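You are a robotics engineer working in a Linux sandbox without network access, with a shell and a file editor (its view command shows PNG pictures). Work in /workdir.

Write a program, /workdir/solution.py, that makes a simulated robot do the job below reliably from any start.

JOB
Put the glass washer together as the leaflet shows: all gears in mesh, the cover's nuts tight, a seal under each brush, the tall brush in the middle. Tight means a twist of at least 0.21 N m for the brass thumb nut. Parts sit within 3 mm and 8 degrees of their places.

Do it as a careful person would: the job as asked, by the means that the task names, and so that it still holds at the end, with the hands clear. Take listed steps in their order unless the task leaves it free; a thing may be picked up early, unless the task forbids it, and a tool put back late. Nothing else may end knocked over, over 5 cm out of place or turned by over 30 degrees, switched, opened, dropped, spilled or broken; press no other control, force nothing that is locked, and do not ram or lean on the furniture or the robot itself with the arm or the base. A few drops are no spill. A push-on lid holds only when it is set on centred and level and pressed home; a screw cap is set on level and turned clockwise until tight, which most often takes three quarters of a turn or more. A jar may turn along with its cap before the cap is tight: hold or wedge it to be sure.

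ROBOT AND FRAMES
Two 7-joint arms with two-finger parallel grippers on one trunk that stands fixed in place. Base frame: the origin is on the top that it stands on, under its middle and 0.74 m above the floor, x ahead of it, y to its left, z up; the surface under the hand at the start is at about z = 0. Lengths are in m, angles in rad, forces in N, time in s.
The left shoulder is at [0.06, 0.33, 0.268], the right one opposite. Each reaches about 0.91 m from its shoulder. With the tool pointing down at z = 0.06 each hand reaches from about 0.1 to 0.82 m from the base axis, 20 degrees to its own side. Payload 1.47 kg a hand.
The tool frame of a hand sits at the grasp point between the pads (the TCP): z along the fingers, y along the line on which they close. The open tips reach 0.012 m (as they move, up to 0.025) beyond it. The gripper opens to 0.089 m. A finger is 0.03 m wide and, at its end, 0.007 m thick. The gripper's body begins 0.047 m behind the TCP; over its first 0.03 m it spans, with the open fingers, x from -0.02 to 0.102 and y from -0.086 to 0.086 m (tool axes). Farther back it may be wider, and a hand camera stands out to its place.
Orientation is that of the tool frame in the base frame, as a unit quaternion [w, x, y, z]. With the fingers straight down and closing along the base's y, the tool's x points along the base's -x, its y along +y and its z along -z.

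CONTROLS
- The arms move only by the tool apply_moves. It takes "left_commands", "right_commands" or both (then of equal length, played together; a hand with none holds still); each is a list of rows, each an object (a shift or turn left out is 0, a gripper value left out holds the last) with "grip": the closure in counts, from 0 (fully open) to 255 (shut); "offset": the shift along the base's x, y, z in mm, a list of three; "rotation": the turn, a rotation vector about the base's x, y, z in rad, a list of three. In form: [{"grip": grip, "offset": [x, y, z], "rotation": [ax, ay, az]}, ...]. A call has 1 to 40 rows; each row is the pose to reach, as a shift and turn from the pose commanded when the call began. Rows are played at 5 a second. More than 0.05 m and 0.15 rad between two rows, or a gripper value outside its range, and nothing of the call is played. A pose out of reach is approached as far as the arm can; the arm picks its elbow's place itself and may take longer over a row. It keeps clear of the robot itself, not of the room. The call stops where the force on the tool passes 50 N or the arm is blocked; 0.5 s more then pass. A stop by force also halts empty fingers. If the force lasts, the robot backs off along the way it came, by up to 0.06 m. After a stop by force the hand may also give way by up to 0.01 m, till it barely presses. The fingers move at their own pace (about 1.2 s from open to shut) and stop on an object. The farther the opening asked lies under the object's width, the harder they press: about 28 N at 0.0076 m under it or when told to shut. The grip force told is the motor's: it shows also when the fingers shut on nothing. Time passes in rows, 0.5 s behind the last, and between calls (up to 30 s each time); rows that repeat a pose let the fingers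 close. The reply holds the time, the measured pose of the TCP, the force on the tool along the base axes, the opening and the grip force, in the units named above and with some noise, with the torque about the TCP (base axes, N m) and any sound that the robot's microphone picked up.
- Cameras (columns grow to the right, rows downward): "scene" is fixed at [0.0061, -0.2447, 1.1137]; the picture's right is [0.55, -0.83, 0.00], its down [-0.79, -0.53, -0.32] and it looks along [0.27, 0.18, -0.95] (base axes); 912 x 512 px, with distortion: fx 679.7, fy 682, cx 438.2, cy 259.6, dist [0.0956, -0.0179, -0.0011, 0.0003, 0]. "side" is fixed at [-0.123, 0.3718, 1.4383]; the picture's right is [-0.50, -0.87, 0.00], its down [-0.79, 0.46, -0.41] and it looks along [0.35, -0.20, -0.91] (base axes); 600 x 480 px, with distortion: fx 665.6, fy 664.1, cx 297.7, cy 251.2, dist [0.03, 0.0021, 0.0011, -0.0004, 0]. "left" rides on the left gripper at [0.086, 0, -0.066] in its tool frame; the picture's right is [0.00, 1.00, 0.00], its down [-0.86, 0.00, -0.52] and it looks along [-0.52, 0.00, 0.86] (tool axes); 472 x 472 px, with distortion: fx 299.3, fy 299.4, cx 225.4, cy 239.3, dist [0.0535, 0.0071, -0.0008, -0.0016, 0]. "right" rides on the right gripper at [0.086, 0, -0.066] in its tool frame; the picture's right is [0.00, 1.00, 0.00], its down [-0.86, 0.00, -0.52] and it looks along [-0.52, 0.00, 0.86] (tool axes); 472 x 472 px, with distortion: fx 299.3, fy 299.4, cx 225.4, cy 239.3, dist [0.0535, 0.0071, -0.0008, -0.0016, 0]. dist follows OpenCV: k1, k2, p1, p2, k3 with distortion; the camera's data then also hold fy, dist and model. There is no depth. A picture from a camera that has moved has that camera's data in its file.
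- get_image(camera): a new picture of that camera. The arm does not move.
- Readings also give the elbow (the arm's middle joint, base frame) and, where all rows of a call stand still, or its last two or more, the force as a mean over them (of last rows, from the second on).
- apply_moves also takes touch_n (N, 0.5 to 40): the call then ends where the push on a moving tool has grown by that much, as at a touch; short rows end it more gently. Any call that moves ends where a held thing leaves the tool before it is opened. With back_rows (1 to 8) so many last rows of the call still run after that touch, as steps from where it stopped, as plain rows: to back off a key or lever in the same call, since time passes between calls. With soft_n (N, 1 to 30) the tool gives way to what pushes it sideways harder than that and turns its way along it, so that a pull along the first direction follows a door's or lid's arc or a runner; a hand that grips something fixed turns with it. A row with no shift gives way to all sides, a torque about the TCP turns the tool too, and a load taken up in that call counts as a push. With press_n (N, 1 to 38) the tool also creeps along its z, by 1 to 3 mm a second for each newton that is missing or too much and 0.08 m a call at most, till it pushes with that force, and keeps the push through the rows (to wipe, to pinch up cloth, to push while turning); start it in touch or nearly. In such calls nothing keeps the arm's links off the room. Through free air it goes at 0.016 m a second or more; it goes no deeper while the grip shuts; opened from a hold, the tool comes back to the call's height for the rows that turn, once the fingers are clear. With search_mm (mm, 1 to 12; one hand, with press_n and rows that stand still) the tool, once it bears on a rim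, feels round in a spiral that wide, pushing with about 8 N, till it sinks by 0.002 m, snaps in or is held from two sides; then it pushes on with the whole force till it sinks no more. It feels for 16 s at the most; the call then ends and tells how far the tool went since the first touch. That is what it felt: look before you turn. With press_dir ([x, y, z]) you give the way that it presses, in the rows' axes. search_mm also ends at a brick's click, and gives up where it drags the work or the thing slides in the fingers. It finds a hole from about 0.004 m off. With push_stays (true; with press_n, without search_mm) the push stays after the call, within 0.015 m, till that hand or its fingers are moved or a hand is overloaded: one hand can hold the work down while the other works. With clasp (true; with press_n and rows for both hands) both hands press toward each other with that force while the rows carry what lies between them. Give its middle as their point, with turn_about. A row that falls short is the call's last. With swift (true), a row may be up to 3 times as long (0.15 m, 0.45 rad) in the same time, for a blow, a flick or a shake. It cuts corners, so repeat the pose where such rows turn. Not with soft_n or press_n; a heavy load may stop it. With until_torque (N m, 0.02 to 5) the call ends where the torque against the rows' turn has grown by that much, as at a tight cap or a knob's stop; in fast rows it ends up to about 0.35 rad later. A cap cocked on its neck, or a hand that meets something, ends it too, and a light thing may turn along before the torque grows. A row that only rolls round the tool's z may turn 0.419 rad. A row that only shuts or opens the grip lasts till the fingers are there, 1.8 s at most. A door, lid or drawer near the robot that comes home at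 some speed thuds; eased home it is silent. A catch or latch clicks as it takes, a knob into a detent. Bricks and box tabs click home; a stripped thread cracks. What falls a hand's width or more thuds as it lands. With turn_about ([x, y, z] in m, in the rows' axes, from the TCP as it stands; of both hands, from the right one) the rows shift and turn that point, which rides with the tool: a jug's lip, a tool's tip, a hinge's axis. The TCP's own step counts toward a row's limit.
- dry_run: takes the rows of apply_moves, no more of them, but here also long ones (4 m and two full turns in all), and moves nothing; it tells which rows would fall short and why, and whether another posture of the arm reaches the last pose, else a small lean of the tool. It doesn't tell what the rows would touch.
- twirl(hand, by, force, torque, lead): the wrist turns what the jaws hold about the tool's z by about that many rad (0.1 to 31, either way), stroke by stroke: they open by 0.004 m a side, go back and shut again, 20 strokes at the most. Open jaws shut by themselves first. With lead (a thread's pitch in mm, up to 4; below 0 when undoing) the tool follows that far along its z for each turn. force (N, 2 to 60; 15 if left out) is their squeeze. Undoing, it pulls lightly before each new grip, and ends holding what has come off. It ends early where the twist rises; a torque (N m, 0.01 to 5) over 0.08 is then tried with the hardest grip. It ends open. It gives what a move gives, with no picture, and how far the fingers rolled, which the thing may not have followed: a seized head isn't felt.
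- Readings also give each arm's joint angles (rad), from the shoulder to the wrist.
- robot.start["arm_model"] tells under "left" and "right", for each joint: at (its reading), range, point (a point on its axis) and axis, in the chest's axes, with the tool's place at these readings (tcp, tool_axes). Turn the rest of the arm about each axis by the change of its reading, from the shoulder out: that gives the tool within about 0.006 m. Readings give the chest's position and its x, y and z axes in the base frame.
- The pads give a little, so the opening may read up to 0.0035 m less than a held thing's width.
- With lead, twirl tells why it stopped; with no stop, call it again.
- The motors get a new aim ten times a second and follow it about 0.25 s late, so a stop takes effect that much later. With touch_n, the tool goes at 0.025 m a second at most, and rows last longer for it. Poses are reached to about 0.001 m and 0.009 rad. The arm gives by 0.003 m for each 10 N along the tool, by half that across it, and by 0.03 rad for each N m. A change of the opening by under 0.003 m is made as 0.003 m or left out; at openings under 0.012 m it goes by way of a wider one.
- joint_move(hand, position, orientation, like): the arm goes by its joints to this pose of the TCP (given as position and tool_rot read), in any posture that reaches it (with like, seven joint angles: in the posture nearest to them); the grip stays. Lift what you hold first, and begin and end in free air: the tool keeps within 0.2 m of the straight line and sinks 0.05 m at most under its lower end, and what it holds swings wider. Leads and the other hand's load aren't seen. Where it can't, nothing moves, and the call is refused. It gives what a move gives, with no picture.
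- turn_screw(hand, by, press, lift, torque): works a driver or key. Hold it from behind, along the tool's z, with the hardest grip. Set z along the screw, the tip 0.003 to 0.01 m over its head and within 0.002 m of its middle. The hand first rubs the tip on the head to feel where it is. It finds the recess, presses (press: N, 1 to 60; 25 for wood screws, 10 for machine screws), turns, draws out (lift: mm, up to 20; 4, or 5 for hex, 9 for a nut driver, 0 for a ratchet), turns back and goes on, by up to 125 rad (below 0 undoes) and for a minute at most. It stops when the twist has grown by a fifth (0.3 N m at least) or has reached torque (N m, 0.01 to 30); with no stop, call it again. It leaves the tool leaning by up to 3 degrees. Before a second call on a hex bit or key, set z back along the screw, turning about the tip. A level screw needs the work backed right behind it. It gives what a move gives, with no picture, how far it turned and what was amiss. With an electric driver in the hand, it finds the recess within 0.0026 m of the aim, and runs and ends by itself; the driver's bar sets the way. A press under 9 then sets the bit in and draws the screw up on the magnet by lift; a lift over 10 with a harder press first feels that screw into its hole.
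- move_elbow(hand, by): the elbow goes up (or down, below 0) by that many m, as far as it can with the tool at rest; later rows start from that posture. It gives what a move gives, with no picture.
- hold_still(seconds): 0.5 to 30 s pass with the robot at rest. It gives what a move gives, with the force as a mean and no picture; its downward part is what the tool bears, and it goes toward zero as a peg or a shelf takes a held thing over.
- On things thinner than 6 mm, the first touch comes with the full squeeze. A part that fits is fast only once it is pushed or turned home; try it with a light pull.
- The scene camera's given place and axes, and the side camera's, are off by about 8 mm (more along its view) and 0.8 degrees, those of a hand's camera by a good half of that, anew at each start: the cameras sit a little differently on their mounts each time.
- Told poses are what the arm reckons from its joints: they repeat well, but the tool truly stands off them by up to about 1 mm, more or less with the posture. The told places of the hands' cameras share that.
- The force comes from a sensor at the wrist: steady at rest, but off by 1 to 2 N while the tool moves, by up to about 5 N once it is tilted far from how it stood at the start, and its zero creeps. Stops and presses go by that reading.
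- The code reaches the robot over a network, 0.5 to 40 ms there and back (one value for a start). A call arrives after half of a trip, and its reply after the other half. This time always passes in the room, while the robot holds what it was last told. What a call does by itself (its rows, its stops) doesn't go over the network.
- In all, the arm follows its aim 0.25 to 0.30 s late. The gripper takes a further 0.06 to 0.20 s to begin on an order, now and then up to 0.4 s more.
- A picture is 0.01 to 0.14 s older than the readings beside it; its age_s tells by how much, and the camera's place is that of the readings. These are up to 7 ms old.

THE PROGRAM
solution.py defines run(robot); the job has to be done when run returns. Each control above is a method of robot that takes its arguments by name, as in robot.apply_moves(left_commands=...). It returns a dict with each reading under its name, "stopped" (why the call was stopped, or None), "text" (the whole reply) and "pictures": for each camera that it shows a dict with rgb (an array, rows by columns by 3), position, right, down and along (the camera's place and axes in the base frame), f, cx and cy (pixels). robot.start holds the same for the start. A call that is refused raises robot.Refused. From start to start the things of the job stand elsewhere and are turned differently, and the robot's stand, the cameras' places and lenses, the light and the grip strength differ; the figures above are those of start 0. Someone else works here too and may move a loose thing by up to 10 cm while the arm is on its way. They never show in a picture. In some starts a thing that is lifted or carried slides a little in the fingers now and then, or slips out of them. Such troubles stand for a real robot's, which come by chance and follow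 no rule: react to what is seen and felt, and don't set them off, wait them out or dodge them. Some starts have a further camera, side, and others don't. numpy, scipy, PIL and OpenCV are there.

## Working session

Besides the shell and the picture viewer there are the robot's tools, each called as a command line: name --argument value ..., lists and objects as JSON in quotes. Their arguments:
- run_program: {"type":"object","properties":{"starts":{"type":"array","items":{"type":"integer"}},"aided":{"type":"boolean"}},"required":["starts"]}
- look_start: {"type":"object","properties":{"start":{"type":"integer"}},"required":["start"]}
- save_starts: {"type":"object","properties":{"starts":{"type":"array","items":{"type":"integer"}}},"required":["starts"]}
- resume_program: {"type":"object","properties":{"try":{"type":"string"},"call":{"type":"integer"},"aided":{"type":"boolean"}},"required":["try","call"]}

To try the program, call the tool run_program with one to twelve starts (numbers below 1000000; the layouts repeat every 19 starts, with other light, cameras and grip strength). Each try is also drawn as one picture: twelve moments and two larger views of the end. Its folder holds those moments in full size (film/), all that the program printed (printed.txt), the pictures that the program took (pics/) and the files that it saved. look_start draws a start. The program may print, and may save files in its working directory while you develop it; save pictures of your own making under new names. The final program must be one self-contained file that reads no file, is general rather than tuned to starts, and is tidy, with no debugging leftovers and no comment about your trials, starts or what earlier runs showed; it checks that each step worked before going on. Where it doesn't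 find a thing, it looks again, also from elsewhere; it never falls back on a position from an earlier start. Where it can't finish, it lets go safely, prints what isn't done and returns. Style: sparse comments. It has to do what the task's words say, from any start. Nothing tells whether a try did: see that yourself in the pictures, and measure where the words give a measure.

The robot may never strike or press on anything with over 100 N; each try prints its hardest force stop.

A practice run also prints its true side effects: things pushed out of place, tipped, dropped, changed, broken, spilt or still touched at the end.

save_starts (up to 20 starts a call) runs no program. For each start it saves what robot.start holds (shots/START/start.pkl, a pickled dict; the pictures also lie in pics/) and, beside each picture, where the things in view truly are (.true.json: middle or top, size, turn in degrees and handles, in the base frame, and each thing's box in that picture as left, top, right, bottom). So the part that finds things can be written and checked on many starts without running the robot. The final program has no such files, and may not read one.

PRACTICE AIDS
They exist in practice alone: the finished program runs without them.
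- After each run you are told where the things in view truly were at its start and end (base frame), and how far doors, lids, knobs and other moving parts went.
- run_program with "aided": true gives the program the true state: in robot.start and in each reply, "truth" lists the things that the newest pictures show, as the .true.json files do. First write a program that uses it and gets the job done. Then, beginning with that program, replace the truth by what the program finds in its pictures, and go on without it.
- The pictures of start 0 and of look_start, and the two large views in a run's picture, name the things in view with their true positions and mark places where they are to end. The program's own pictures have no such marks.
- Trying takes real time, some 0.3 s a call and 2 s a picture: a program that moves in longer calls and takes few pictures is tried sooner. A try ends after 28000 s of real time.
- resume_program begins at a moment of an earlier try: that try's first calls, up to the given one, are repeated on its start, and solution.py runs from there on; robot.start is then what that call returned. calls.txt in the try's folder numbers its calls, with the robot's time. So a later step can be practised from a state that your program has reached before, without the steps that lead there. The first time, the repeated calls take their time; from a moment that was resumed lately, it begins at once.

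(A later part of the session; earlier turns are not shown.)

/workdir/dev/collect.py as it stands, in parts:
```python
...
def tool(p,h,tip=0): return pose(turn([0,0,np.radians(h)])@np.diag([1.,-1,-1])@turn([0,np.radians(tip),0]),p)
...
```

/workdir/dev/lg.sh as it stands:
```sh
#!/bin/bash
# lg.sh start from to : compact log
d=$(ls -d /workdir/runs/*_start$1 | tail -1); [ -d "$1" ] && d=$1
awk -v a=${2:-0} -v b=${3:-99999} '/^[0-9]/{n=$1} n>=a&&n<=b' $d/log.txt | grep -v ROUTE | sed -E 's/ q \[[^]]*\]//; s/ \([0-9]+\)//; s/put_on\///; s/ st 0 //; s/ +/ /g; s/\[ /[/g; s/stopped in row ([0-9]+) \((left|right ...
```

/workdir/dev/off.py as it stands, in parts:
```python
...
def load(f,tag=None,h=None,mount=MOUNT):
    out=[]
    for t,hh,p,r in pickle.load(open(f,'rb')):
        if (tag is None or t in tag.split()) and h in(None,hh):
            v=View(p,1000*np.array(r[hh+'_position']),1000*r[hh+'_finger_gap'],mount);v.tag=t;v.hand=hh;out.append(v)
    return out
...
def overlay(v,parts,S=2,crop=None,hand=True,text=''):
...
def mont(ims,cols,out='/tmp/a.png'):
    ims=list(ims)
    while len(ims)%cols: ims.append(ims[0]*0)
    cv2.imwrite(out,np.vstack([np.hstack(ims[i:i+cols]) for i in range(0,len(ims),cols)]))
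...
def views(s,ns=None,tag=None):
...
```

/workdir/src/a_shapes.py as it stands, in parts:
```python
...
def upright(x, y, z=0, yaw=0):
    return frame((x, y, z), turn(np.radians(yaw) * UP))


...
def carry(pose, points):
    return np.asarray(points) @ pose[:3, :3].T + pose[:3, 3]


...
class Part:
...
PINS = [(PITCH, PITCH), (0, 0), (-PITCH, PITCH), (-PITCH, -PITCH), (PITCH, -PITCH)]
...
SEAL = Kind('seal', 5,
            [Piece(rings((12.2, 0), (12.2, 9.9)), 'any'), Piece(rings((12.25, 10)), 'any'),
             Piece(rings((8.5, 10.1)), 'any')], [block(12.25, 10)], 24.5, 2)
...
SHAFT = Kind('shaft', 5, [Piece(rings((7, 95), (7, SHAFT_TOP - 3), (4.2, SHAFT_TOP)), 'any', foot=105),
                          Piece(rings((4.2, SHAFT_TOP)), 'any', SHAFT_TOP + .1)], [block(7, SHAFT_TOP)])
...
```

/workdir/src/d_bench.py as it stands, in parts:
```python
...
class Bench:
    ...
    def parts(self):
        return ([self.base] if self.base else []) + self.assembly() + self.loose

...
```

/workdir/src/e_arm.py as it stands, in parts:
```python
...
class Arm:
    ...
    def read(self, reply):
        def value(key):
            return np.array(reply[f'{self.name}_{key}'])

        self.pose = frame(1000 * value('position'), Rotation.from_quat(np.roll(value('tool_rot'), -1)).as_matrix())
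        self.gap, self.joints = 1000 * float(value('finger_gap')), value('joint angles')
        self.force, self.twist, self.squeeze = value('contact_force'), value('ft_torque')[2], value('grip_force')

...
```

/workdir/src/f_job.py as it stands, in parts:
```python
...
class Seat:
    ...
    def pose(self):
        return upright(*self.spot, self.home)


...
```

```bash
cd /workdir; for s in 39 41 44 45 47 49 54; do echo == $s; n=$(awk '/^[0-9]/{n=$1} /PLAN .* seal/{print n; exit}' runs/012_start$s/log.txt); W=118 dev/lg.sh $s $n | grep -E "insert/lower|insert/settle|feel/lower|shaft|take/grip|HELD" | awk '/HELD/{h++; if(h%2==0) next} 1' | head -9 | sed 's/fit\///; s/ M -*0.0[0-9]*//'; done; grep -n -i "seal" -A14 dev/trial7.py | sed -n 1,50p
```

```text
== 39
485 732.6 r take/grip [402.7 -322.1 32.3] h10.0/-0.1 gap 22.8 g 2.2 F [0. -0.6 0. ]STOP1: the held thing 
498 748.8 r take/grip [402.9 -321.8 32.2] h10.2/-0.1 gap 22.8 g 1.4 F [0. -0.1 0.8] 
 HELD 503 seal [-0.01 -0. 0.13] [-0. 0. -0.] share 0.81
 MEASURE 503 shaft slack 3 [254.65 -3.8 0. ] moved [-0.92 -1.01] -0.00 share 0.71
504 755.4 r insert/settle [254.4 -3.7 168.5] h53.4/-0.3 gap 22.8 g 1.9 F [-0.3 -0.6 -0.4] 
505 758.5 r insert/lower [256. -2.2 148.3] h53.4/0.1 gap 24.8 g 8.2 F [-0.8 -1.9 10.2] 
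510 764.8 r push_home/feel/lower [254.9 -3.4 162.1] h53.3/0.2 gap 17.9 g 1.0 F [-1.1 -1.6 3.4]STOP7: the 
519 777.2 r push_home/feel/lower [255.2 -2.5 163.1] h60.0/0.1 gap 16.8 g 0.8 F [-2.9 -2.5 5.7]STOP7: the 
528 790.0 r push_home/feel/lower [254.6 -3.7 161.8] h60.0/0.3 gap 18.4 g 1.6 F [-0.9 -1.8 3.5]STOP7: the 
== 41
361 620.8 r take/grip [455.8 -226.5 32.4] h9.8/0.0 gap 20.8 g 2.9 F [0.3 0.1 0.7] 
 HELD 366 seal [-0. -0.02 0.16] [0. 1. 0.] share 0.85
 MEASURE 366 shaft slack 3 [297.13 75.08 0. ] moved [1.4 -4.92] -0.00 share 0.82
367 627.1 r insert/settle [297.4 75.5 170.3] h59.9/-0.1 gap 20.8 g 2.9 F [0.1 0.2 0.4] 
368 629.6 r insert/lower [298.3 77.4 147.8] h59.9/0.7 gap 24.4 g 5.7 F [0.1 -0.5 8.2] 
373 636.3 r push_home/feel/lower [297.5 76.7 165.1] h59.7/0.4 gap 18.4 g 0.6 F [-1.5 -0.8 4.6]STOP7: the f
383 652.7 l push_home/feel/lower [297.9 73.8 161. ] h-59.7/0.5 gap 18.7 g 1.4 F [-0.8 0.4 3.4]STOP7: the 
392 666.4 l push_home/feel/lower [297.7 73.6 160.9] h-59.7/0.5 gap 18.4 g 1.0 F [-1.5 0.4 4.4]STOP7: the f
401 680.0 l push_home/feel/lower [297.4 73.9 160.8] h-59.9/0.1 gap 18.4 g 0.4 F [-1.2 1.8 5. ]STOP7: the f
== 44
787 1004.7 r take/grip [397.1 -197.1 31.7] h-0.1/-0.2 gap 22.5 g 0.1 F [-0.4 -1. -0.2] 
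799 1020.0 r take/grip [440.9 -159. 31.8] h-30.0/0.0 gap 22.1 g 2.4 F [-0.8 -0.2 0.6] 
 HELD 804 seal [0. 0.01 5.98] [-0. 0. 0.] share 0.72
 MEASURE 804 shaft slack 3 [334.6 110.63 0. ] moved [0.48 -0.19] -0.00 share 0.72
805 1026.9 r insert/settle [334.5 111.1 174.4] h77.2/-0.0 gap 21.6 g 1.3 F [-0.8 -1. 0.2] 
806 1029.5 r insert/lower [335.3 112. 151.6] h77.3/0.3 gap 23.1 g 4.4 F [-0.7 -0.3 6.5] 
811 1036.2 r push_home/feel/lower [335.1 111.9 143.7] h77.2/0.4 gap 19.1 g 6.9 F [0.8 -1.8 5.9]STOP11: th
821 1055.8 l push_home/feel/lower [336.3 111.9 108.1] h-45.0/0.0 gap 19.1 g 0.1 F [1.3 0.5 0.8]STOP16: the
831 1069.6 r take/grip [396.5 -142.2 32. ] h30.0/-0.2 gap 22.5 g 1.3 F [-0.2 -1. 0.6] 
== 45
383 646.2 r take/grip [445.2 -288.3 32.2] h5.2/0.1 gap 23.1 g 2.8 F [-0.1 -0.2 -0.2]STOP1: the held thing
396 664.2 r take/grip [446.4 -288.1 32.2] h5.0/-0.1 gap 22.7 g 2.4 F [-0.2 -0.3 0.4] 
 HELD 401 seal [0.01 0.05 -0.03] [-0. 1. -0.] share 0.83
 MEASURE 401 shaft slack 3 [429.78 90.57 0. ] moved [-0.22 -0.72] 0.00 share 0.67
402 672.4 r insert/settle [430.3 90. 169.4] h34.7/-0.1 gap 22.7 g 2.1 F [-0.1 -0.3 -0.5] 
403 673.2 r insert/settle [429.4 90.9 169.4] h34.7/-0.1 gap 22.7 g 2.2 F [-0.1 -0.3 -0.5] 
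404 676.4 r insert/lower [431.1 92.2 148.2] h34.4/0.3 gap 24.8 g 10.6 F [0.3 -1.1 7.9] 
409 682.9 r push_home/feel/lower [430.9 92. 163.1] h34.7/0.3 gap 18.9 g 1.3 F [-0.9 -1.1 1.2]STOP8: the f
419 697.1 l push_home/feel/lower [429.5 90.9 157.9] h-14.7/-0.2 gap 27.9 g 0.0 F [-0.1 0.8 -0.3]STOP7: th
== 47
353 616.4 r take/grip [396.9 -233.8 32.1] h4.9/-0.2 gap 22.3 g 2.6 F [0.1 -0.4 -0.1] {'stops so far': '1, 
 HELD 358 seal [-0.01 0.02 0.48] [0. -0. 0.] share 0.86
 MEASURE 358 shaft slack 3 [228.57 116.44 0. ] moved [-2.66 0.95] 0.00 share 0.28
359 624.4 r insert/settle [230.9 115.5 169.2] h62.1/-0.2 gap 22.3 g 3.2 F [0.3 -0.2 -0.5] {'stops so far':
360 626.9 r insert/lower [231.5 115.9 159.9] h62.0/-0.5 gap 22.3 g 3.0 F [-0.3 -1.3 2.1]STOP10: the force
 HELD 363 seal [0. -0.01 -0.41] [0. 0. 0.] share 0.45
 MEASURE 363 shaft slack 3 [226.76 112.63 0. ] moved [-4.47 -2.85] 0.00 share 0.19
364 630.5 r insert/settle [228.2 109.6 168. ] h61.8/19.0 gap 22.3 g 3.0 F [0.5 -0.7 -1.7] {'stops so far':
365 631.3 r insert/settle [227.1 107.8 167.8] h61.7/18.8 gap 22.3 g 2.8 F [0.5 -0.6 -1.7] {'stops so far':
== 49
451 732.8 r take/grip [396.6 -335.1 32. ] h5.0/0.1 gap 21.2 g 3.5 F [0.5 -0.5 -0.1] 
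 HELD 456 seal [-0.01 0.02 -0.26] [-0. 1. 0.] share 0.89
 MEASURE 456 shaft slack 3 [407.85 -27.6 0. ] moved [-0.19 -4.54] -0.00 share 0.81
457 740.6 r insert/settle [407.9 -27.1 169.3] h74.9/0.2 gap 21.2 g 3.5 F [-0.1 -0.6 -0.5] 
458 743.1 r insert/lower [409. -25.6 148.3] h75.0/0.4 gap 24.5 g 6.9 F [0.5 -0.2 9.5] 
463 749.1 r push_home/feel/lower [409.5 -26.4 166.1] h75.0/-0.0 gap 18.4 g 0.4 F [-1.4 -1.6 5.3]STOP7: the
472 762.4 r push_home/feel/lower [409.5 -26.4 162.5] h14.9/-0.0 gap 19.4 g 3.2 F [0.4 -1.9 3.6]STOP7: the
481 774.7 r push_home/feel/lower [409.3 -26.7 162.7] h15.1/0.2 gap 18.7 g 1.2 F [-0.6 -2.3 4.6]STOP7: the
490 786.8 r push_home/feel/lower [409.4 -26.8 162.5] h14.9/0.1 gap 18.7 g 0.8 F [-1. -2.4 3.4]STOP7: the 
== 54
333 572.6 r take/grip [400.1 -445.7 32.2] h4.9/0.0 gap 21.3 g 3.0 F [0. -0.3 0.3] 
 HELD 338 seal [-0.01 0. 0.26] [-0. 1. -0.] share 0.95
 MEASURE 338 shaft slack 3 [376.37 -118.63 0. ] moved [-0.56 -0.18] -0.00 share 0.67
339 580.7 r insert/settle [375.9 -118.1 169.3] h0.1/-0.1 gap 21.3 g 3.6 F [-0.1 -0.1 -0.1] 
340 581.5 r insert/settle [377. -119.5 169.4] h-0.0/-0.1 gap 21.3 g 3.0 F [-0.3 0. -0.1] 
341 582.2 r insert/settle [377. -118.4 169.1] h0.1/-0.1 gap 21.3 g 3.8 F [-0.4 0.1 -0.3] 
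342 584.4 r insert/lower [377.3 -118.7 153.6] h-0.0/-0.2 gap 24.0 g 10.3 F [-0.2 0.1 0.4]STOP7: the held t
359 610.5 r take/grip [400.1 -391. 32. ] h-0.1/-0.1 gap 22.7 g 1.8 F [-0.2 0. 0.3] 
 HELD 364 seal [-0.01 -0.02 0.19] [0. -0. 0.] share 0.83
103:        pick(R,(394.4-1.5*k,-181.9-55*k),[-40,-20,0,25,45][k],5+2+25,25,200,'seal',sq=[22,20,18][k],look=False)
104:        G=tool([*B(*p),200],-7+[45,0,-45][k]);R.jm(G);R.go([*B(*p),168],G[:3,:3]);R.look('aboveseal')
105:        for z in(160,156,152,146): R.go([*B(*p),z],G[:3,:3],step=3,tag='seal')
106:        R.look('started');R.grip(33);R.z(176);R.grip(17,tag='fork');R.go([*B(*p),140],G[:3,:3],step=4,touch_n=30,tag='push',hold=0);R.go([*B(*p),95],G[:3,:3],step=4,touch_n=25,tag='push');R.look('pushed');R.grip(30);R.z(200);R.look('afterseal')
107-    pick(R,(464.1,-193.7),0,5+92+25,22,280,'brush',look=False)
108-    G=tool([*B(a,a),280],38);R.jm(G);R.go([*B(a,a),256],G[:3,:3])
109-    for z in(248,230,215,208,204,201,198): R.go([*B(a,a),z],G[:3,:3],step=5,tag='brush')
110-  finally: pickle.dump(LOG,open('log.pkl','wb'))
```

```bash
cd /workdir; cat > /tmp/t2.py <<'E'
exec(open('/workdir/dev/off.py').read())
ims=[]
for s in (38,39,41,45):
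    V=list(views(s).values())
    k=[i for i,v in enumerate(V) if v.load and v.load.kind is SEAL][0]
    v=V[k];b=v.parts[0];P=carry(b.pose,(*PINS[0],135))
    ims.append(overlay(v,[Part(SHAFT,b.pose@upright(*PINS[0])),Part(SEAL,v.tool@v.load.pose)],4,(P+(0,0,18),480),text=str(s)))
    for w in V[k+1:k+3]: ims.append(overlay(w,[],10,(P,480),hand=False))
mont(ims[:9],3)
E
python /tmp/t2.py
```

```text
(no output)
```

View /tmp/a.png

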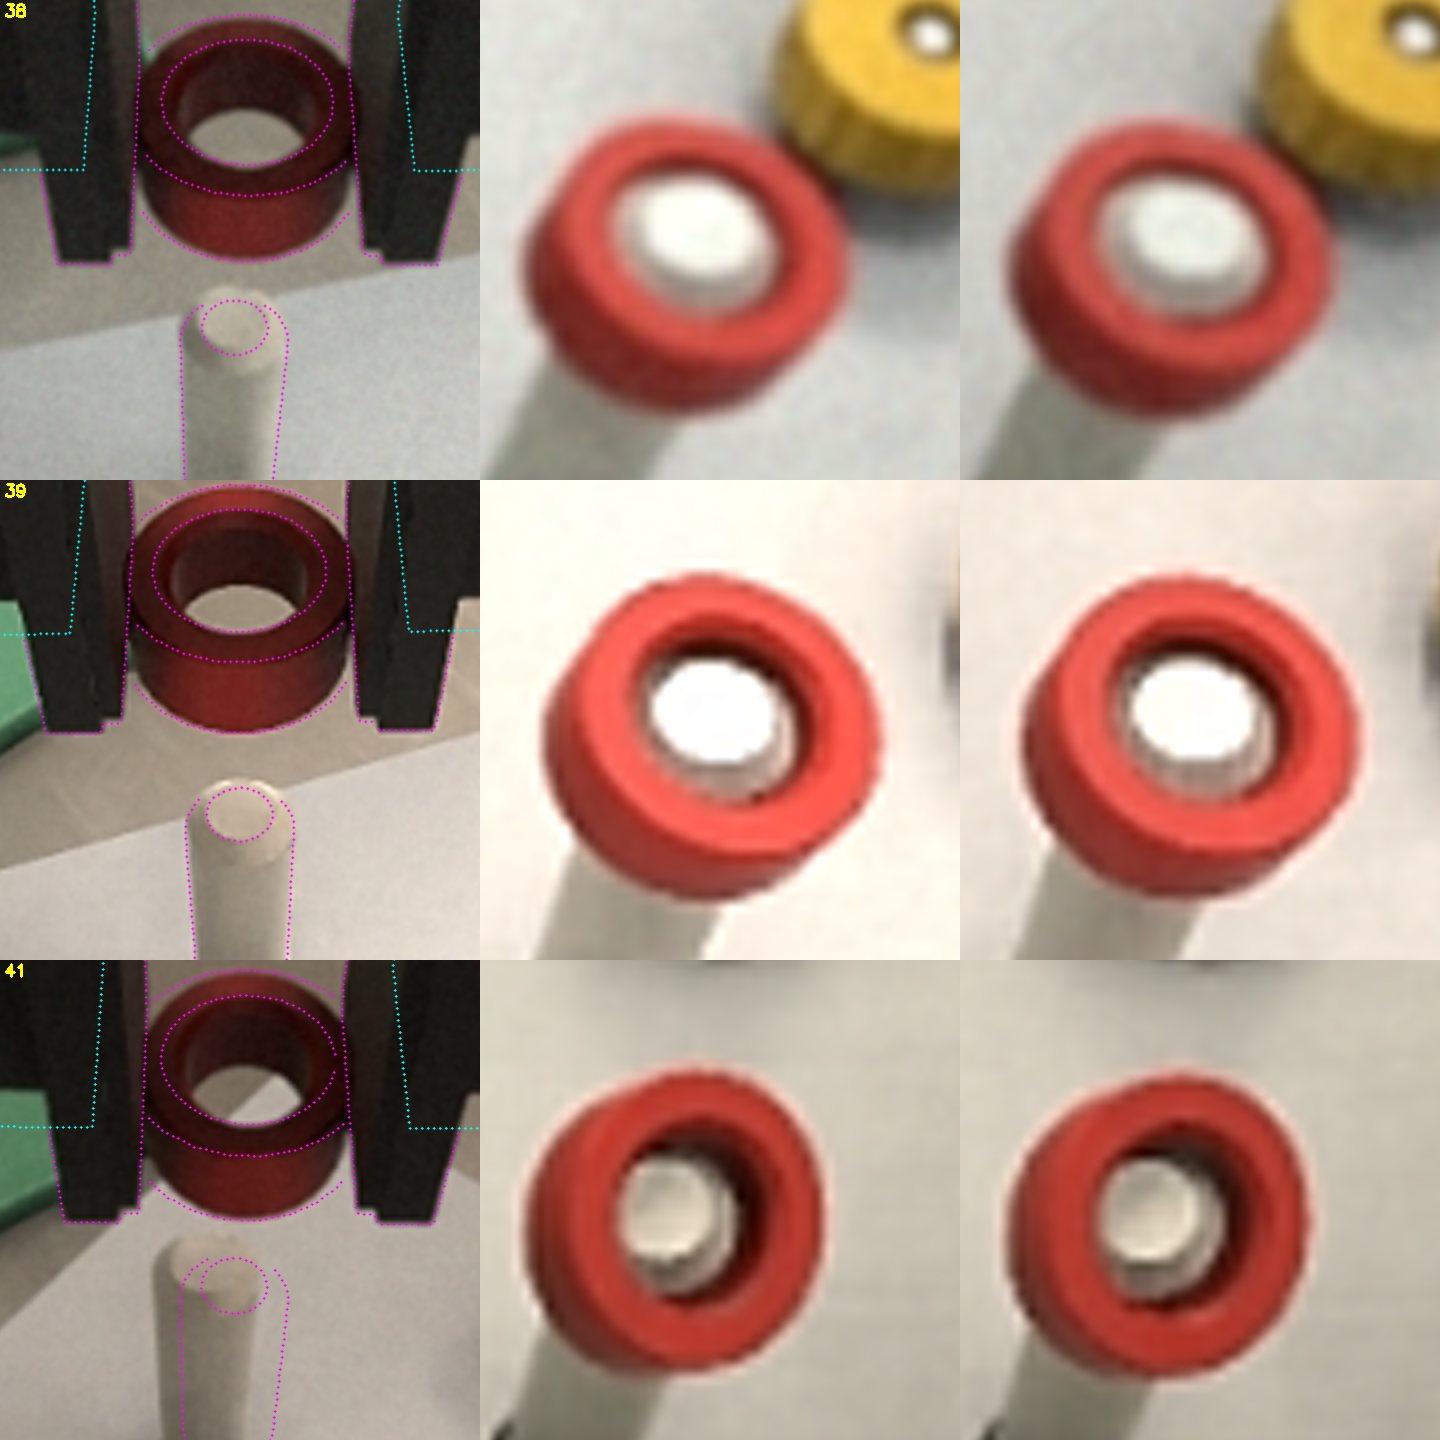

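```bash
cd /workdir; grep -E "seal|fork|push" runs/007_start0/printed.txt | cut -c1-150 | head -50; grep "MEASURE.*base" runs/012_start41/log.txt | tail -8;  grep "MEASURE.*base" runs/012_start49/log.txt | tail -8; grep -h "MEASURE.*stud" runs/012_*/log.txt | cut -c10-100
```

```text
765 r 506.1 grip seal [0.  0.  0.1][0. 0. 0.] [ 394.5 -181.6   32.4] gap 22.7 1.8 F [-0.5 -0.2  0.5] [ 0.   -0.04 -0.01] q3 0.044  
777 r 513.4 seal [ 0.29  0.36 -0.2 ][1.24 2.54 1.15] [234.9  18.7 159.8] gap 22.7 1.7 F [ 0.1  0.1 -0.1] [-0.03  0.   -0.01] q3 0.042  
784 r 514.6 seal [0.09 0.66 2.5 ][ 2.54 -1.24  0.5 ] [234.7  19.  158.5] gap 24.8 6.4 F [ 0.2 -0.7  3.9] [ 0.01 -0.05 -0.01] q3 0.044  
795 r 515.9 seal [0.59 0.76 3.  ][-1.89 -0.65  0.5 ] [235.2  19.1 155. ] gap 24.8 8.9 F [-1.  -0.8  8.9] [-0.01  0.   -0.01] q3 0.045  
806 r 517.5 seal [0.59 0.96 1.  ][ 1.3  -3.78  0.5 ] [235.2  19.3 147. ] gap 24.8 7.6 F [ 1.  -0.5 10. ] [0.01 0.01 0.01] q3 0.047  
815 r 521.2 fork [0. 0. 0.][0. 0. 0.] [234.   16.1 170. ] gap 17.3 0.0 F [-0.4  0.  -0.5] [-0.01 -0.06 -0.01] q3 0.049  
824 r 523.3 push [-0.51 -0.14 20.3 ][-5.08  2.48  0.5 ] [234.1  18.2 160.3] gap 17.3 0.7 F [-0.4 -0.4  1.4] [ 0.02 -0.07 -0.01] q3 0.058  the force on
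859 r 527.4 push [-0.81  0.16 13.2 ][-1.24 -2.54  0.5 ] [233.8  18.5 108.2] gap 16.9 0.1 F [-0.8 -1.1  2.9] [-0.06 -0.01 -0.01] q3 0.073 : the force o
875 r 539.6 grip seal [0.1 0.  0.2][0. 0. 0.] [ 393.7 -237.1   32. ] gap 20.9 1.9 F [-0.3  0.   0.6] [-0.03 -0.04 -0.01] q3 0.003  
891 r 548.4 seal [-0.52  0.18  0.  ][-0.    0.   -1.92] [279.6  54.1 160. ] gap 20.9 2.5 F [ 0.  -0.4 -0.2] [ 0.04 -0.01 -0.01] q3 0.075  
896 r 549.5 seal [1.28 0.68 1.1 ][-0.12 -2.    6.07] [281.4  54.6 157.1] gap 22.3 4.5 F [-0.5 -0.1  2.4] [-0.02  0.   -0.01] q3 0.075  
903 r 550.7 seal [1.08 0.48 2.8 ][ 2.12  1.87 -3.91] [281.2  54.4 154.8] gap 23.0 9.8 F [ 0.7 -0.4  5.9] [-0.02 -0.04 -0.01] q3 0.075  
913 r 552.1 seal [0.88 0.38 1.8 ][ 3.99 -0.24 -3.91] [281.   54.3 147.8] gap 23.0 10.4 F [ 0.9 -0.9  9.3] [-0.08 -0.08  0.  ] q3 0.077  
921 r 556.0 fork [0.1 0.  0. ][0. 0. 0.] [278.5  52.9 170.6] gap 16.9 0.1 F [-0.6  0.   0. ] [-0.01 -0.09 -0.01] q3 0.08  
929 r 558.1 push [-0.82  0.38  6.3 ][-2.24 -3.87 -1.92] [279.3  54.3 146.3] gap 17.6 2.7 F [-4.5 -5.1 12.7] [-0.16  0.06 -0.01] q3 0.087  
949 r 560.6 push [-0.02  0.48 29.1 ][-6.23 -3.63 -3.91] [280.1  54.4 124.1] gap 16.6 0.1 F [-0.5 -0.7  2.5] [ 0.06 -0.03  0.01] q3 0.094 : the force o
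965 r 571.8 grip seal [-0.1  0.   0.5][-2.    0.01 -0.  ] [ 391.  -291.6   32.5] gap 19.4 5.1 F [-0.6  0.   1.7] [ 0.    0.   -0.01] q3 0.003  
981 r 580.0 seal [0.4  0.29 0.  ][ 4.47  0.04 -3.62] [316.1   8.7 160. ] gap 19.4 5.0 F [-0.3  0.   0.2] [-0.01 -0.05  0.  ] q3 0.003  
991 r 581.6 seal [0.5  0.69 2.2 ][ 0.88  1.8  -3.62] [316.2   9.1 158.2] gap 24.8 18.8 F [ 0.4 -0.2  3.2] [-0.02 -0.04  0.01] q3 0.005  
1000 r 583.0 seal [0.5  0.79 5.9 ][-2.67 -0.92  5.32] [316.2   9.2 157.9] gap 24.8 19.5 F [-2.5 -1.9 13.8] [-0.13  0.06 -0.02] q3 0.007  
1012 r 584.5 seal [0.6  0.79 0.7 ][ 5.39 -2.63  0.85] [316.3   9.2 146.7] gap 24.8 19.3 F [-3.3 -3.4 15.4] [-0.07  0.03 -0.01] q3 0.009  
1021 r 588.9 fork [-0.3 -0.1 -0.6][0. 0. 0.] [314.6   7.1 167.1] gap 17.3 0.0 F [-0.2  0.  -0.2] [-0.01 -0.02 -0.01] q3 0.012  
1031 r 591.4 push [ 0.4   0.39 10.1 ][0.88 1.8  0.85] [316.1   8.8 150.1] gap 18.0 4.5 F [-5.3 -6.9 18.9] [-0.25  0.11 -0.01] q3 0.016  
1064 r 594.8 push [ 1.3   0.79 13.2 ][0.88 1.8  0.85] [317.    9.2 108.2] gap 16.6 0.3 F [1.4 0.4 2.4] [ 0.01  0.01 -0.01] q3 0.024 : the force on the
  MEASURE 42 base slack 8 [322.12 128.2    0.  ] moved [ 1.34 -0.16] -0.04 share 0.90
  MEASURE 46 base slack 8 [322.18 127.65   0.  ] moved [ 0.06 -0.55] -0.10 share 0.88
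  MEASURE 76 base slack 5 [321.1 128.    0. ] moved [-0.36  0.19] 0.08 share 0.89
  MEASURE 94 base slack 5 [321.53 127.89   0.  ] moved [ 0.44 -0.11] -0.09 share 0.86
  MEASURE 114 base slack 5 [321.57 127.86   0.  ] moved [ 0.03 -0.03] 0.05 share 0.92
  MEASURE 132 base slack 5 [321.94 127.78   0.  ] moved [ 0.37 -0.08] 0.03 share 0.92
  MEASURE 152 base slack 5 [321.71 128.14   0.  ] moved [-0.23  0.37] -0.01 share 0.93
  MEASURE 171 base slack 5 [320.1  132.38   0.  ] moved [-1.61  4.24] -0.12 share 0.89
  MEASURE 81 base slack 5 [368.02  13.46   0.  ] moved [0.26 0.45] 0.19 share 0.84
  MEASURE 88 base slack 5 [367.76  13.36   0.  ] moved [-0.26 -0.09] -0.01 share 0.82
  MEASURE 93 base slack 5 [367.87  13.19   0.  ] moved [ 0.11 -0.17] 0.04 share 0.84
  MEASURE 111 base slack 5 [367.29  13.5    0.  ] moved [-0.58  0.31] -0.15 share 0.84
  MEASURE 131 base slack 5 [367.6   13.56   0.  ] moved [0.31 0.06] 0.01 share 0.80
  MEASURE 148 base slack 5 [366.79  13.33   0.  ] moved [-0.81 -0.23] -0.05 share 0.88
  MEASURE 166 base slack 5 [367.43  17.88   0.  ] moved [0.63 4.54] 0.02 share 0.90
  MEASURE 173 base slack 5 [367.28  17.87   0.  ] moved [-0.15 -0.  ] -0.03 share 0.92
 192 stud slack 3 [382.52  40.98   0.  ] moved [-0.32 -1.11] 0.00 share 0.59
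 259 stud slack 3 [178.11  65.97   0.  ] moved [-0.53 -0.93] 0.00 share 0.58
 192 stud slack 3 [405.17  -6.14   0.  ] moved [ 0.23 -0.42] -0.00 share 0.69
 419 stud slack 3 [208.01  54.29   0.  ] moved [-0.2  -0.11] 0.00 share 0.56
 212 stud slack 3 [418.01 163.21   0.  ] moved [ 1.29 -4.43] -0.00 share 0.71
 282 stud slack 3 [227.63  94.36   0.  ] moved [ 4.15 -2.77] 0.00 share 0.55
 197 stud slack 3 [414.66   8.5    0.  ] moved [ 2.99 -4.27] 0.00 share 0.48
 283 stud slack 3 [414.17   8.17   0.  ] moved [ 2.5 -4.6] 0.00 share 0.57
 290 stud slack 3 [414.3    8.51   0.  ] moved [ 2.62 -4.26] -0.00 share 0.57
 297 stud slack 3 [414.71   8.99   0.  ] moved [ 3.03 -3.79] -0.00 share 0.53
 279 stud slack 3 [287.13 252.56   0.  ] moved [-0.43 -0.21] -0.00 share 0.62
 704 stud slack 3 [295.85  46.51   0.  ] moved [ 0.07 -0.72] 0.00 share 0.59
 212 stud slack 3 [285.77  51.26   0.  ] moved [-0.26 -0.15] -0.00 share 0.68
 283 stud slack 3 [491.78  49.84   0.  ] moved [ 0.06 -0.18] -0.00 share 0.60
 210 stud slack 3 [377.87 150.37   0.  ] moved [0.97 1.74] -0.00 share 0.46
 279 stud slack 3 [170.76 158.3    0.  ] moved [-0.74 -1.28] -0.00 share 0.67
 216 stud slack 3 [369.64 118.13   0.  ] moved [ 2.15 -2.6 ] -0.00 share 0.65
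 287 stud slack 3 [370.21 -87.81   0.  ] moved [ 3.16 -2.84] 0.00 share 0.58
 206 stud slack 3 [297.89 256.65   0.  ] moved [1.86 2.03] 0.00 share 0.51
 211 stud slack 3 [297.64 255.79   0.  ] moved [1.61 1.17] -0.00 share 0.60
 278 stud slack 3 [297.74 253.43   0.  ] moved [ 1.72 -1.19] 0.00 share 0.63
 199 stud slack 3 [348.86  27.82   0.  ] moved [ 0.03 -0.46] 0.00 share 0.71
 268 stud slack 3 [ 330.86 -177.42    0.  ] moved [ 0.05 -0.79] 0.00 share 0.67
```

```bash
cd /workdir; cat runs/012_start43/log.txt | head -4 | cut -c1-220; cat runs/012_start53/log.txt | head -7 | cut -c1-220; for s in 42 47 45; do echo == $s; grep -m1 -B7 PRINT runs/012_start$s/log.txt | cut -c1-210; done
```

```text
  ROUTE hazard 8.8 stops 2 [ 0.   -0.48 -0.    2.49  0.    1.13  0.  ]
1 3.5 (4) l park/travel [389.5 329.9 230.2] h0.1/-0.1 gap 88.9 g 0.0 F [ 0.  -0.2  0.2] M 0.000 q [-0.02 -0.48  0.02  2.49  0.01  1.14 -0.01] st 0  
  ROUTE hazard 60.3 stops 2 [-0.   -0.51  0.    2.34 -0.    1.31 -0.  ]
PRINT Setback: the right arm has no clear way
  ROUTE hazard 6.4 stops 2 [-0.   -0.48 -0.    2.49 -0.    1.13 -0.  ]
1 3.6 (4) l park/travel [390.2 330.2 230.6] h-0.1/0.1 gap 88.8 g 0.1 F [0.2 0.2 0.1] M 0.000 q [-0.01 -0.48  0.01  2.49  0.    1.13 -0.  ] st 0  
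  ROUTE hazard 14.9 stops 3 [ 0.   -0.48 -0.    2.49 -0.    1.13  0.  ]
2 5.0 (6) r park/travel [ 266.4 -198.8  356.2] h167.6/-0.8 gap 88.8 g 0.0 F [ 0.1 -0.1  0.1] M -0.010 q [ 0.82 -0.81 -0.14  2.32 -0.12  1.61 -2.21] st 73 stopped (right hand): the arm was blocked; the commanded pose is n
PRINT Setback: stopped (right hand): the arm was blocked; the commanded pose is now the measured one
  ROUTE hazard 12.6 stops 3 [ 0.   -0.48 -0.    2.49 -0.    1.13  0.  ]
3 6.2 (8) r park/travel [ 270.5 -196.9  355.6] h164.4/-1.7 gap 88.8 g 0.0 F [-0.1  0.   0.5] M 0.000 q [ 0.8  -0.81 -0.13  2.33 -0.11  1.59 -2.16] st 71 stopped (right hand): the arm was blocked (hand on something outsid
== 42
  ROUTE hazard 6.0 stops 2 [ 0.   -0.48 -0.    2.49  0.    1.13  0.  ]
1 3.5 (4) l park/travel [390.1 330.4 229.7] h-0.0/-0.2 gap 89.0 g 0.1 F [ 0.3  0.1 -0.1] M 0.000 q [-0.03 -0.48  0.03  2.49  0.01  1.13 -0.01] st 0  
  ROUTE hazard 15.4 stops 3 [ 0.   -0.48 -0.    2.49 -0.    1.13  0.  ]
2 5.8 (7) r park/travel [ 258.7 -202.2  342.7] h162.9/-1.1 gap 89.0 g 0.1 F [ 0.   0.2 -0.1] M 0.000 q [ 0.78 -0.85 -0.11  2.38 -0.1   1.59 -2.14] st 74 stopped (right hand): the arm was blocked (hand on someth
PRINT Setback: stopped (right hand): the arm was blocked (hand on something outside); the commanded pose is now the measured one
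== 47
336 593.4 (1966) r fit/tighten/feel/lower [171.3 158.6 114.3] h97.9/0.0 gap 18.3 g 0.1 F [ 0.2 -0.3  0.2] M 0.020 q [ 1.19  0.25  0.17  2.08 -0.06  0.82 -0.32] st 0 stopped in row 5 (right hand): the force on t
337 594.2 (1969) r fit/tighten/rise [170.6 158.5 134.1] h97.9/0.0 gap 18.3 g 0.0 F [ 0.5 -0.3 -0.7] M -0.020 q [ 1.18  0.22  0.18  2.06 -0.05  0.87 -0.32] st 0  
  PLAN right seal [ 397.25 -288.04    5.  ] [19.67 60.   15.  ]
  PLAN right seal [ 396.77 -232.84    5.  ] [0.02 5.   0.  ]
  ROUTE hazard 5.1 stops 2 [ 0.28 -0.33  0.    2.55  0.    0.92  0.19]
338 595.6 (1972) r fit/put_on/take/travel [170.6 158.1 148.2] h97.9/0.0 gap 18.3 g 0.0 F [ 0.2 -0.2 -0.5] M -0.010 q [ 1.18  0.19  0.18  2.05 -0.04  0.9  -0.33] st 0  {'right hand out of reach, approached as fa
339 596.8 (1978) r fit/put_on/take/travel [242.3 113.1 160.5] h82.5/0.1 gap 18.0 g 0.0 F [ 0.7 -0.9  0.7] M 0.000 q [ 1.08  0.11  0.1   2.12 -0.03  0.91 -0.23] st 0 stopped (right hand): the force on the tool p
PRINT Setback: stopped (right hand): the force on the tool passed its limit at 70 N (the readings are from after the stop); the commanded pose is now the measured one
== 45
  MEASURE 68 gear slack 6 [ 171.85 -398.06    0.  ] moved [-0.3  -0.21] -0.04 share 0.87
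69 113.2 (189) r fit/put_on/take/settle [ 170.9 -398.   138.9] h0.5/-30.0 gap 33.5 g 0.1 F [ 0.4  0.6 -0.9] M 0.040 q [-0.27 -0.69 -0.01  2.88 -0.15  1.45 -0.23] st 0  
70 116.2 (193) r fit/put_on/take/lower [ 170.9 -398.    78.1] h0.5/-30.0 gap 33.5 g 0.1 F [ 0.5  0.3 -1. ] M 0.020 q [-0.28 -0.5  -0.02  2.98 -0.17  1.18 -0.19] st 0  
71 117.6 (195) r fit/put_on/take/grip [ 170.9 -397.9   78. ] h0.5/-30.0 gap 14.0 g 28.0 F [ 0.4  0.4 -1.1] M 0.010 q [-0.28 -0.5  -0.02  2.98 -0.17  1.18 -0.19] st 0  
72 119.2 (197) r fit/put_on/take/rise [ 170.3 -398.   123.7] h0.5/-30.0 gap 14.0 g 28.0 F [ 0.1  0.8 -1.7] M 0.060 q [-0.27 -0.66 -0.02  2.92 -0.16  1.39 -0.22] st 0  
  ROUTE hazard 7.0 stops 3 [0.74 0.92 0.01 0.6  0.22 2.1  0.47]
73 121.5 (202) r fit/put_on/insert/travel [ 170.9 -397.7  250.3] h0.6/-30.0 gap 14.0 g 28.1 F [ 0.5  0.7 -1.5] M 0.060 q [-0.26 -0.8  -0.01  2.62 -0.14  1.83 -0.27] st 0  
PRINT Setback: the right arm refused a move: it found no way there; nothing moved
```

```bash
cd /workdir; grep -h "out of reach" runs/012_*/log.txt | sed -E 's/ gap.*M -?[0-9.]+//' | cut -c1-330 | head; echo; W=125 dev/lg.sh 39 190 232 | sed 's/fit\///; s/tighten\///'; W=125 dev/lg.sh 39 385 406 | sed 's/fit\///; s/tighten\///'
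```

```text
338 595.6 (1972) r fit/put_on/take/travel [170.6 158.1 148.2] h97.9/0.0 q [ 1.18  0.19  0.18  2.05 -0.04  0.9  -0.33] st 0  {'right hand out of reach, approached as far as the arm can': 'row 1 (row 1: the arm would meet the other arm; short by 0.004 m and 0.0 rad)'}

190 297.7 r insert/travel [404.8 -5.5 143.7] h63.1/0.1 gap 28.1 g 22.8 F [0.2 -0.2 -0.1] M 0.000 
191 298.7 r insert [404.9 -5.6 143.6] h63.1/0.1 gap 28.1 g 23.0 F [0.3 -0.2 -0.1] M 0.000 
 HELD 192 nut [0.01 -0.01 -0.11] [0. 2. 0.] share 0.92
 HELD 192 nut [-0.87 -0.02 0.7 ] [-0. 2. -0.] share 0.90
 MEASURE 192 stud slack 3 [405.17 -6.14 0. ] moved [0.23 -0.42] -0.00 share 0.69
193 299.7 r insert/settle [405.1 -6.4 123.4] h63.1/0.1 gap 28.1 g 22.7 F [0.5 0. -0.1] M 0.000 
194 301.9 r insert/lower [404.9 -6.3 107. ] h63.2/0.0 gap 27.6 g 23.1 F [1. 1.5 -0.8] M 0.020STOP8: the force on the tool
195 303.1 r grip [404.8 -6.3 106.9] h63.2/0.0 gap 36.1 g 0.1 F [0.2 0. 0.2] M 0.000 
196 304.1 r rise [405.4 -6.6 129.8] h63.2/0.0 gap 36.1 g 0.0 F [0. -0.2 0.5] M -0.010 
197 304.8 r feel/settle [405.5 -6.3 129. ] h63.2/0.0 gap 36.1 g 0.0 F [-0.1 -0.4 0.5] M 0.000 
198 306.0 r feel/grip [405.5 -6.3 128.9] h63.2/0.0 gap 18.9 g 0.1 F [0. -0.4 0.5] M 0.000 
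199 307.3 r feel/lower [405.5 -6.4 120.3] h63.2/-0.2 gap 18.9 g 0.6 F [-0.4 -0.6 1.4] M 0.010STOP4: the force on 
200 308.1 r rise [405.5 -6.5 124.6] h63.2/0.0 gap 18.9 g 0.0 F [-0.1 0. 0.1] M 0.000 
201 309.2 r grip [405.5 -6.5 124.5] h63.2/0.0 gap 36.1 g 0.2 F [-0.1 0. 0.1] M 0.000 
202 310.6 r lower [405.3 -6.1 108.4] h63.2/0.0 gap 36.1 g 0.0 F [0.3 -0.2 0.6] M 0.000 
203 312.4 r screw_down/roll [405.4 -6. 108.8] h-166.9/-0.1 gap 36.1 g 0.1 F [0.3 0.4 0.3] M 0.000 
204 313.8 r screw_down/grip [405.3 -6. 108.7] h-166.9/-0.1 gap 28.1 g 17.8 F [0.4 0.2 0.4] M 0.000 
205 320.7 r screw_down/roll [405.4 -6. 108. ] h-67.0/-0.1 gap 28.1 g 17.1 F [0.3 -0.4 0.7] M 0.010 
206 321.7 r screw_down/grip [405.4 -6. 107.9] h-67.0/-0.1 gap 36.3 g 0.1 F [0. -0.3 0.5] M 0.000 
207 324.6 r screw_down/roll [404.8 -5.4 107.9] h-166.6/-0.2 gap 36.1 g 0.1 F [0.2 -0.2 0.3] M -0.010 
208 326.0 r screw_down/grip [404.9 -6.3 107.9] h-167.1/-0.1 gap 27.6 g 18.1 F [-2.4 0.1 1.1] M -0.020 
209 334.6 r screw_down/roll [405.5 -6.3 107.3] h-67.0/-0.0 gap 27.6 g 17.7 F [0.1 -0.3 0.7] M 0.010 
210 336.1 r screw_down/grip [405.5 -6.3 107.3] h-67.0/-0.0 gap 36.1 g 0.1 F [0.1 -0.2 0.5] M 0.000 
211 339.0 r screw_down/roll [405.5 -6.5 107.1] h-166.7/-0.0 gap 36.1 g 0.1 F [0.1 0. 0.5] M 0.000 
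212 340.6 r screw_down/grip [405.4 -6. 107.1] h-167.1/-0.1 gap 26.9 g 17.1 F [-0.1 0.1 0.5] M -0.010 
213 346.8 r screw_down/roll [405. -5.9 106.3] h-67.2/-0.1 gap 26.0 g 16.3 F [0. -0.5 0.8] M 0.020 
214 347.9 r screw_down/grip [405. -5.9 106.2] h-67.2/-0.1 gap 36.3 g 0.1 F [-0.1 -0.3 0.7] M 0.000 
215 350.9 r screw_down/roll [405.1 -6. 106. ] h-166.9/-0.1 gap 36.3 g 0.1 F [0.3 -0.5 0.4] M 0.000 
216 352.0 r screw_down/grip [405.1 -5.9 106. ] h-166.9/-0.1 gap 27.1 g 17.6 F [0.2 -0.4 0.7] M 0.000 
217 359.8 r screw_down/roll [405.2 -6. 105.3] h-67.2/-0.2 gap 27.1 g 18.0 F [0.3 -0.3 0.6] M 0.030 
218 361.0 r screw_down/grip [405.2 -6. 105.2] h-67.2/-0.2 gap 36.3 g 0.0 F [0.1 -0.4 0.4] M 0.010 
219 364.0 r screw_down/roll [405.6 -6.1 104.9] h-166.9/-0.1 gap 36.3 g 0.2 F [0.1 -0.5 0.8] M 0.000 
220 365.4 r screw_down/grip [405.6 -6. 104.9] h-166.8/-0.1 gap 28.1 g 17.8 F [0.1 -0.3 0.9] M -0.010 
221 373.5 r screw_down/roll [405.2 -5.8 104.2] h-67.0/-0.2 gap 28.1 g 17.6 F [-1. 0. 0.2] M 0.010 
222 374.5 r screw_down/grip [405.6 -6. 104.2] h-67.2/-0.2 gap 36.3 g 0.0 F [0.2 -0.4 0.1] M -0.010 
223 377.5 r screw_down/roll [405.4 -6.2 104. ] h-166.8/-0.2 gap 36.1 g 0.1 F [0.3 -0.2 0.1] M 0.000 
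224 378.8 r screw_down/grip [405.4 -6.1 104.1] h-166.8/-0.2 gap 27.6 g 17.8 F [0.4 -0.3 0.3] M 0.000 
225 386.6 r screw_down/roll [405.2 -5.9 103.3] h-67.0/0.1 gap 27.6 g 16.9 F [0.2 -0.2 0.5] M 0.010 
226 387.5 r screw_down/grip [405.1 -5.9 103.2] h-67.0/0.1 gap 36.1 g 0.1 F [0.2 -0.3 0.2] M 0.000 
227 390.5 r screw_down/roll [405.4 -6.1 103.3] h-166.6/-0.3 gap 36.1 g 0.0 F [-0.1 -0.7 -0.1] M 0.010 
228 391.9 r screw_down/grip [405.5 -6. 103.4] h-167.3/-0.1 gap 26.9 g 17.8 F [-0.3 -0.1 0.2] M -0.030 
229 398.4 r screw_down/roll [405.1 -5.9 102.8] h-67.0/-0.3 gap 26.0 g 15.5 F [-0.9 0.2 -0.1] M -0.020 
230 399.6 r screw_down/grip [405.5 -6.1 102.9] h-67.0/-0.3 gap 36.3 g 0.2 F [0.1 -0.3 0.2] M -0.010 
231 402.6 r screw_down/roll [405.8 -6.1 101.8] h-167.0/-0.1 gap 36.3 g 0.2 F [0.1 -0.4 0.2] M 0.000 
232 404.2 r screw_down/grip [405.4 -5.9 103.1] h-167.0/-0.0 gap 27.1 g 17.2 F [-0.1 -0.1 0.3] M 0.010 
385 558.0 r screw_down/roll [404.5 -6.3 99.9] h179.4/-0.5 gap 28.1 g 23.0 F [-0.5 -0.2 0.2] M 0.160 
386 558.7 r screw_down/roll [404.4 -6.3 99.9] h177.5/-0.5 gap 27.6 g 23.1 F [-0.3 -0.1 0.2] M 0.140 
387 559.5 r screw_down/roll [404.4 -6.2 99.9] h175.5/-0.6 gap 27.6 g 22.8 F [0.1 -0.2 0.2] M 0.120 
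388 560.2 r screw_down/roll [404.4 -6.2 99.9] h173.1/-0.6 gap 27.6 g 23.2 F [-0.5 -0.6 0.2] M 0.080 
389 561.0 r screw_down/roll [404.4 -6.2 99.9] h171.2/-0.6 gap 27.6 g 22.8 F [-1. -0.5 0.1] M 0.040 
390 561.8 r screw_down/roll [404.4 -6.1 99.8] h169.0/-0.6 gap 27.1 g 22.3 F [-0.4 -0.7 0.1] M 0.030 
391 562.5 r screw_down/roll [404.4 -6.1 99.8] h167.3/-0.6 gap 27.1 g 21.7 F [0. -0.3 0.1] M 0.030 
392 563.3 r screw_down/roll [404.4 -6.1 99.8] h164.9/-0.6 gap 26.9 g 20.7 F [-0.6 0. 0.1] M 0.000 
393 564.0 r screw_down/roll [404.5 -6.1 99.8] h163.1/-0.6 gap 26.5 g 20.3 F [-0.5 0. 0. ] M -0.040 
394 565.2 r screw_down/grip [404.5 -6.1 99.8] h163.1/-0.6 gap 35.7 g 0.1 F [-0.4 -0.1 -0.2] M 0.000 
395 566.1 r screw_down/roll [404.5 -6.5 99.8] h-166.6/-0.6 gap 35.7 g 0.1 F [-0.2 -0.2 -0.1] M 0.000 
396 567.5 r screw_down/grip [404.4 -6.5 99.8] h-166.4/-0.6 gap 27.1 g 17.9 F [-0.1 -0.2 0.2] M 0.030 
397 568.3 r screw_down/roll [404.6 -6.4 99.7] h-167.0/-0.6 gap 27.1 g 18.0 F [0.1 0.1 0. ] M -0.050STOP2: the tor
398 569.6 r screw_down/grip [404.6 -6.4 99.7] h-166.9/-0.6 gap 27.1 g 22.1 F [-0.1 -0.1 0.1] M -0.020 
399 570.3 r screw_down/roll [404.6 -6.4 99.7] h-168.4/-0.6 gap 27.6 g 22.5 F [-0.1 -0.5 0.1] M 0.290 
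400 571.5 r grip [404.6 -6.4 99.7] h-169.0/-0.6 gap 36.3 g 0.0 F [-0.2 0. -0.1] M -0.010 
401 572.5 r rise [404.3 -6.1 124.3] h-168.9/-0.7 gap 36.3 g 0.0 F [0. -0.5 -0.3] M -0.010 
402 573.2 r feel/settle [405.6 -6.1 128.7] h-168.9/-0.3 gap 36.3 g 0.0 F [-0.2 -0.7 0.1] M -0.010 
403 574.6 r feel/grip [405.6 -6.2 128.6] h-168.9/-0.3 gap 18.4 g 0.0 F [-0.3 -0.6 0.1] M -0.010 
404 576.2 r feel/lower [404.8 -5.9 114.4] h-169.0/-0.1 gap 18.4 g 0.4 F [-0.6 -0.8 1.1] M -0.010STOP5: the force 
405 577.0 r rise [405.2 -5.9 134.2] h-168.9/-0.0 gap 18.4 g 0.1 F [-0.1 -0.5 -0.4] M 0.000 
 PLAN right nut [469.65 -287.86 5. ] [9.91 -50. 0. ]
406 578.2 r take/travel [405.1 -6.5 170.3] h-169.0/-0.0 gap 18.4 g 0.0 F [0. -0.2 -0.1] M -0.010 
```

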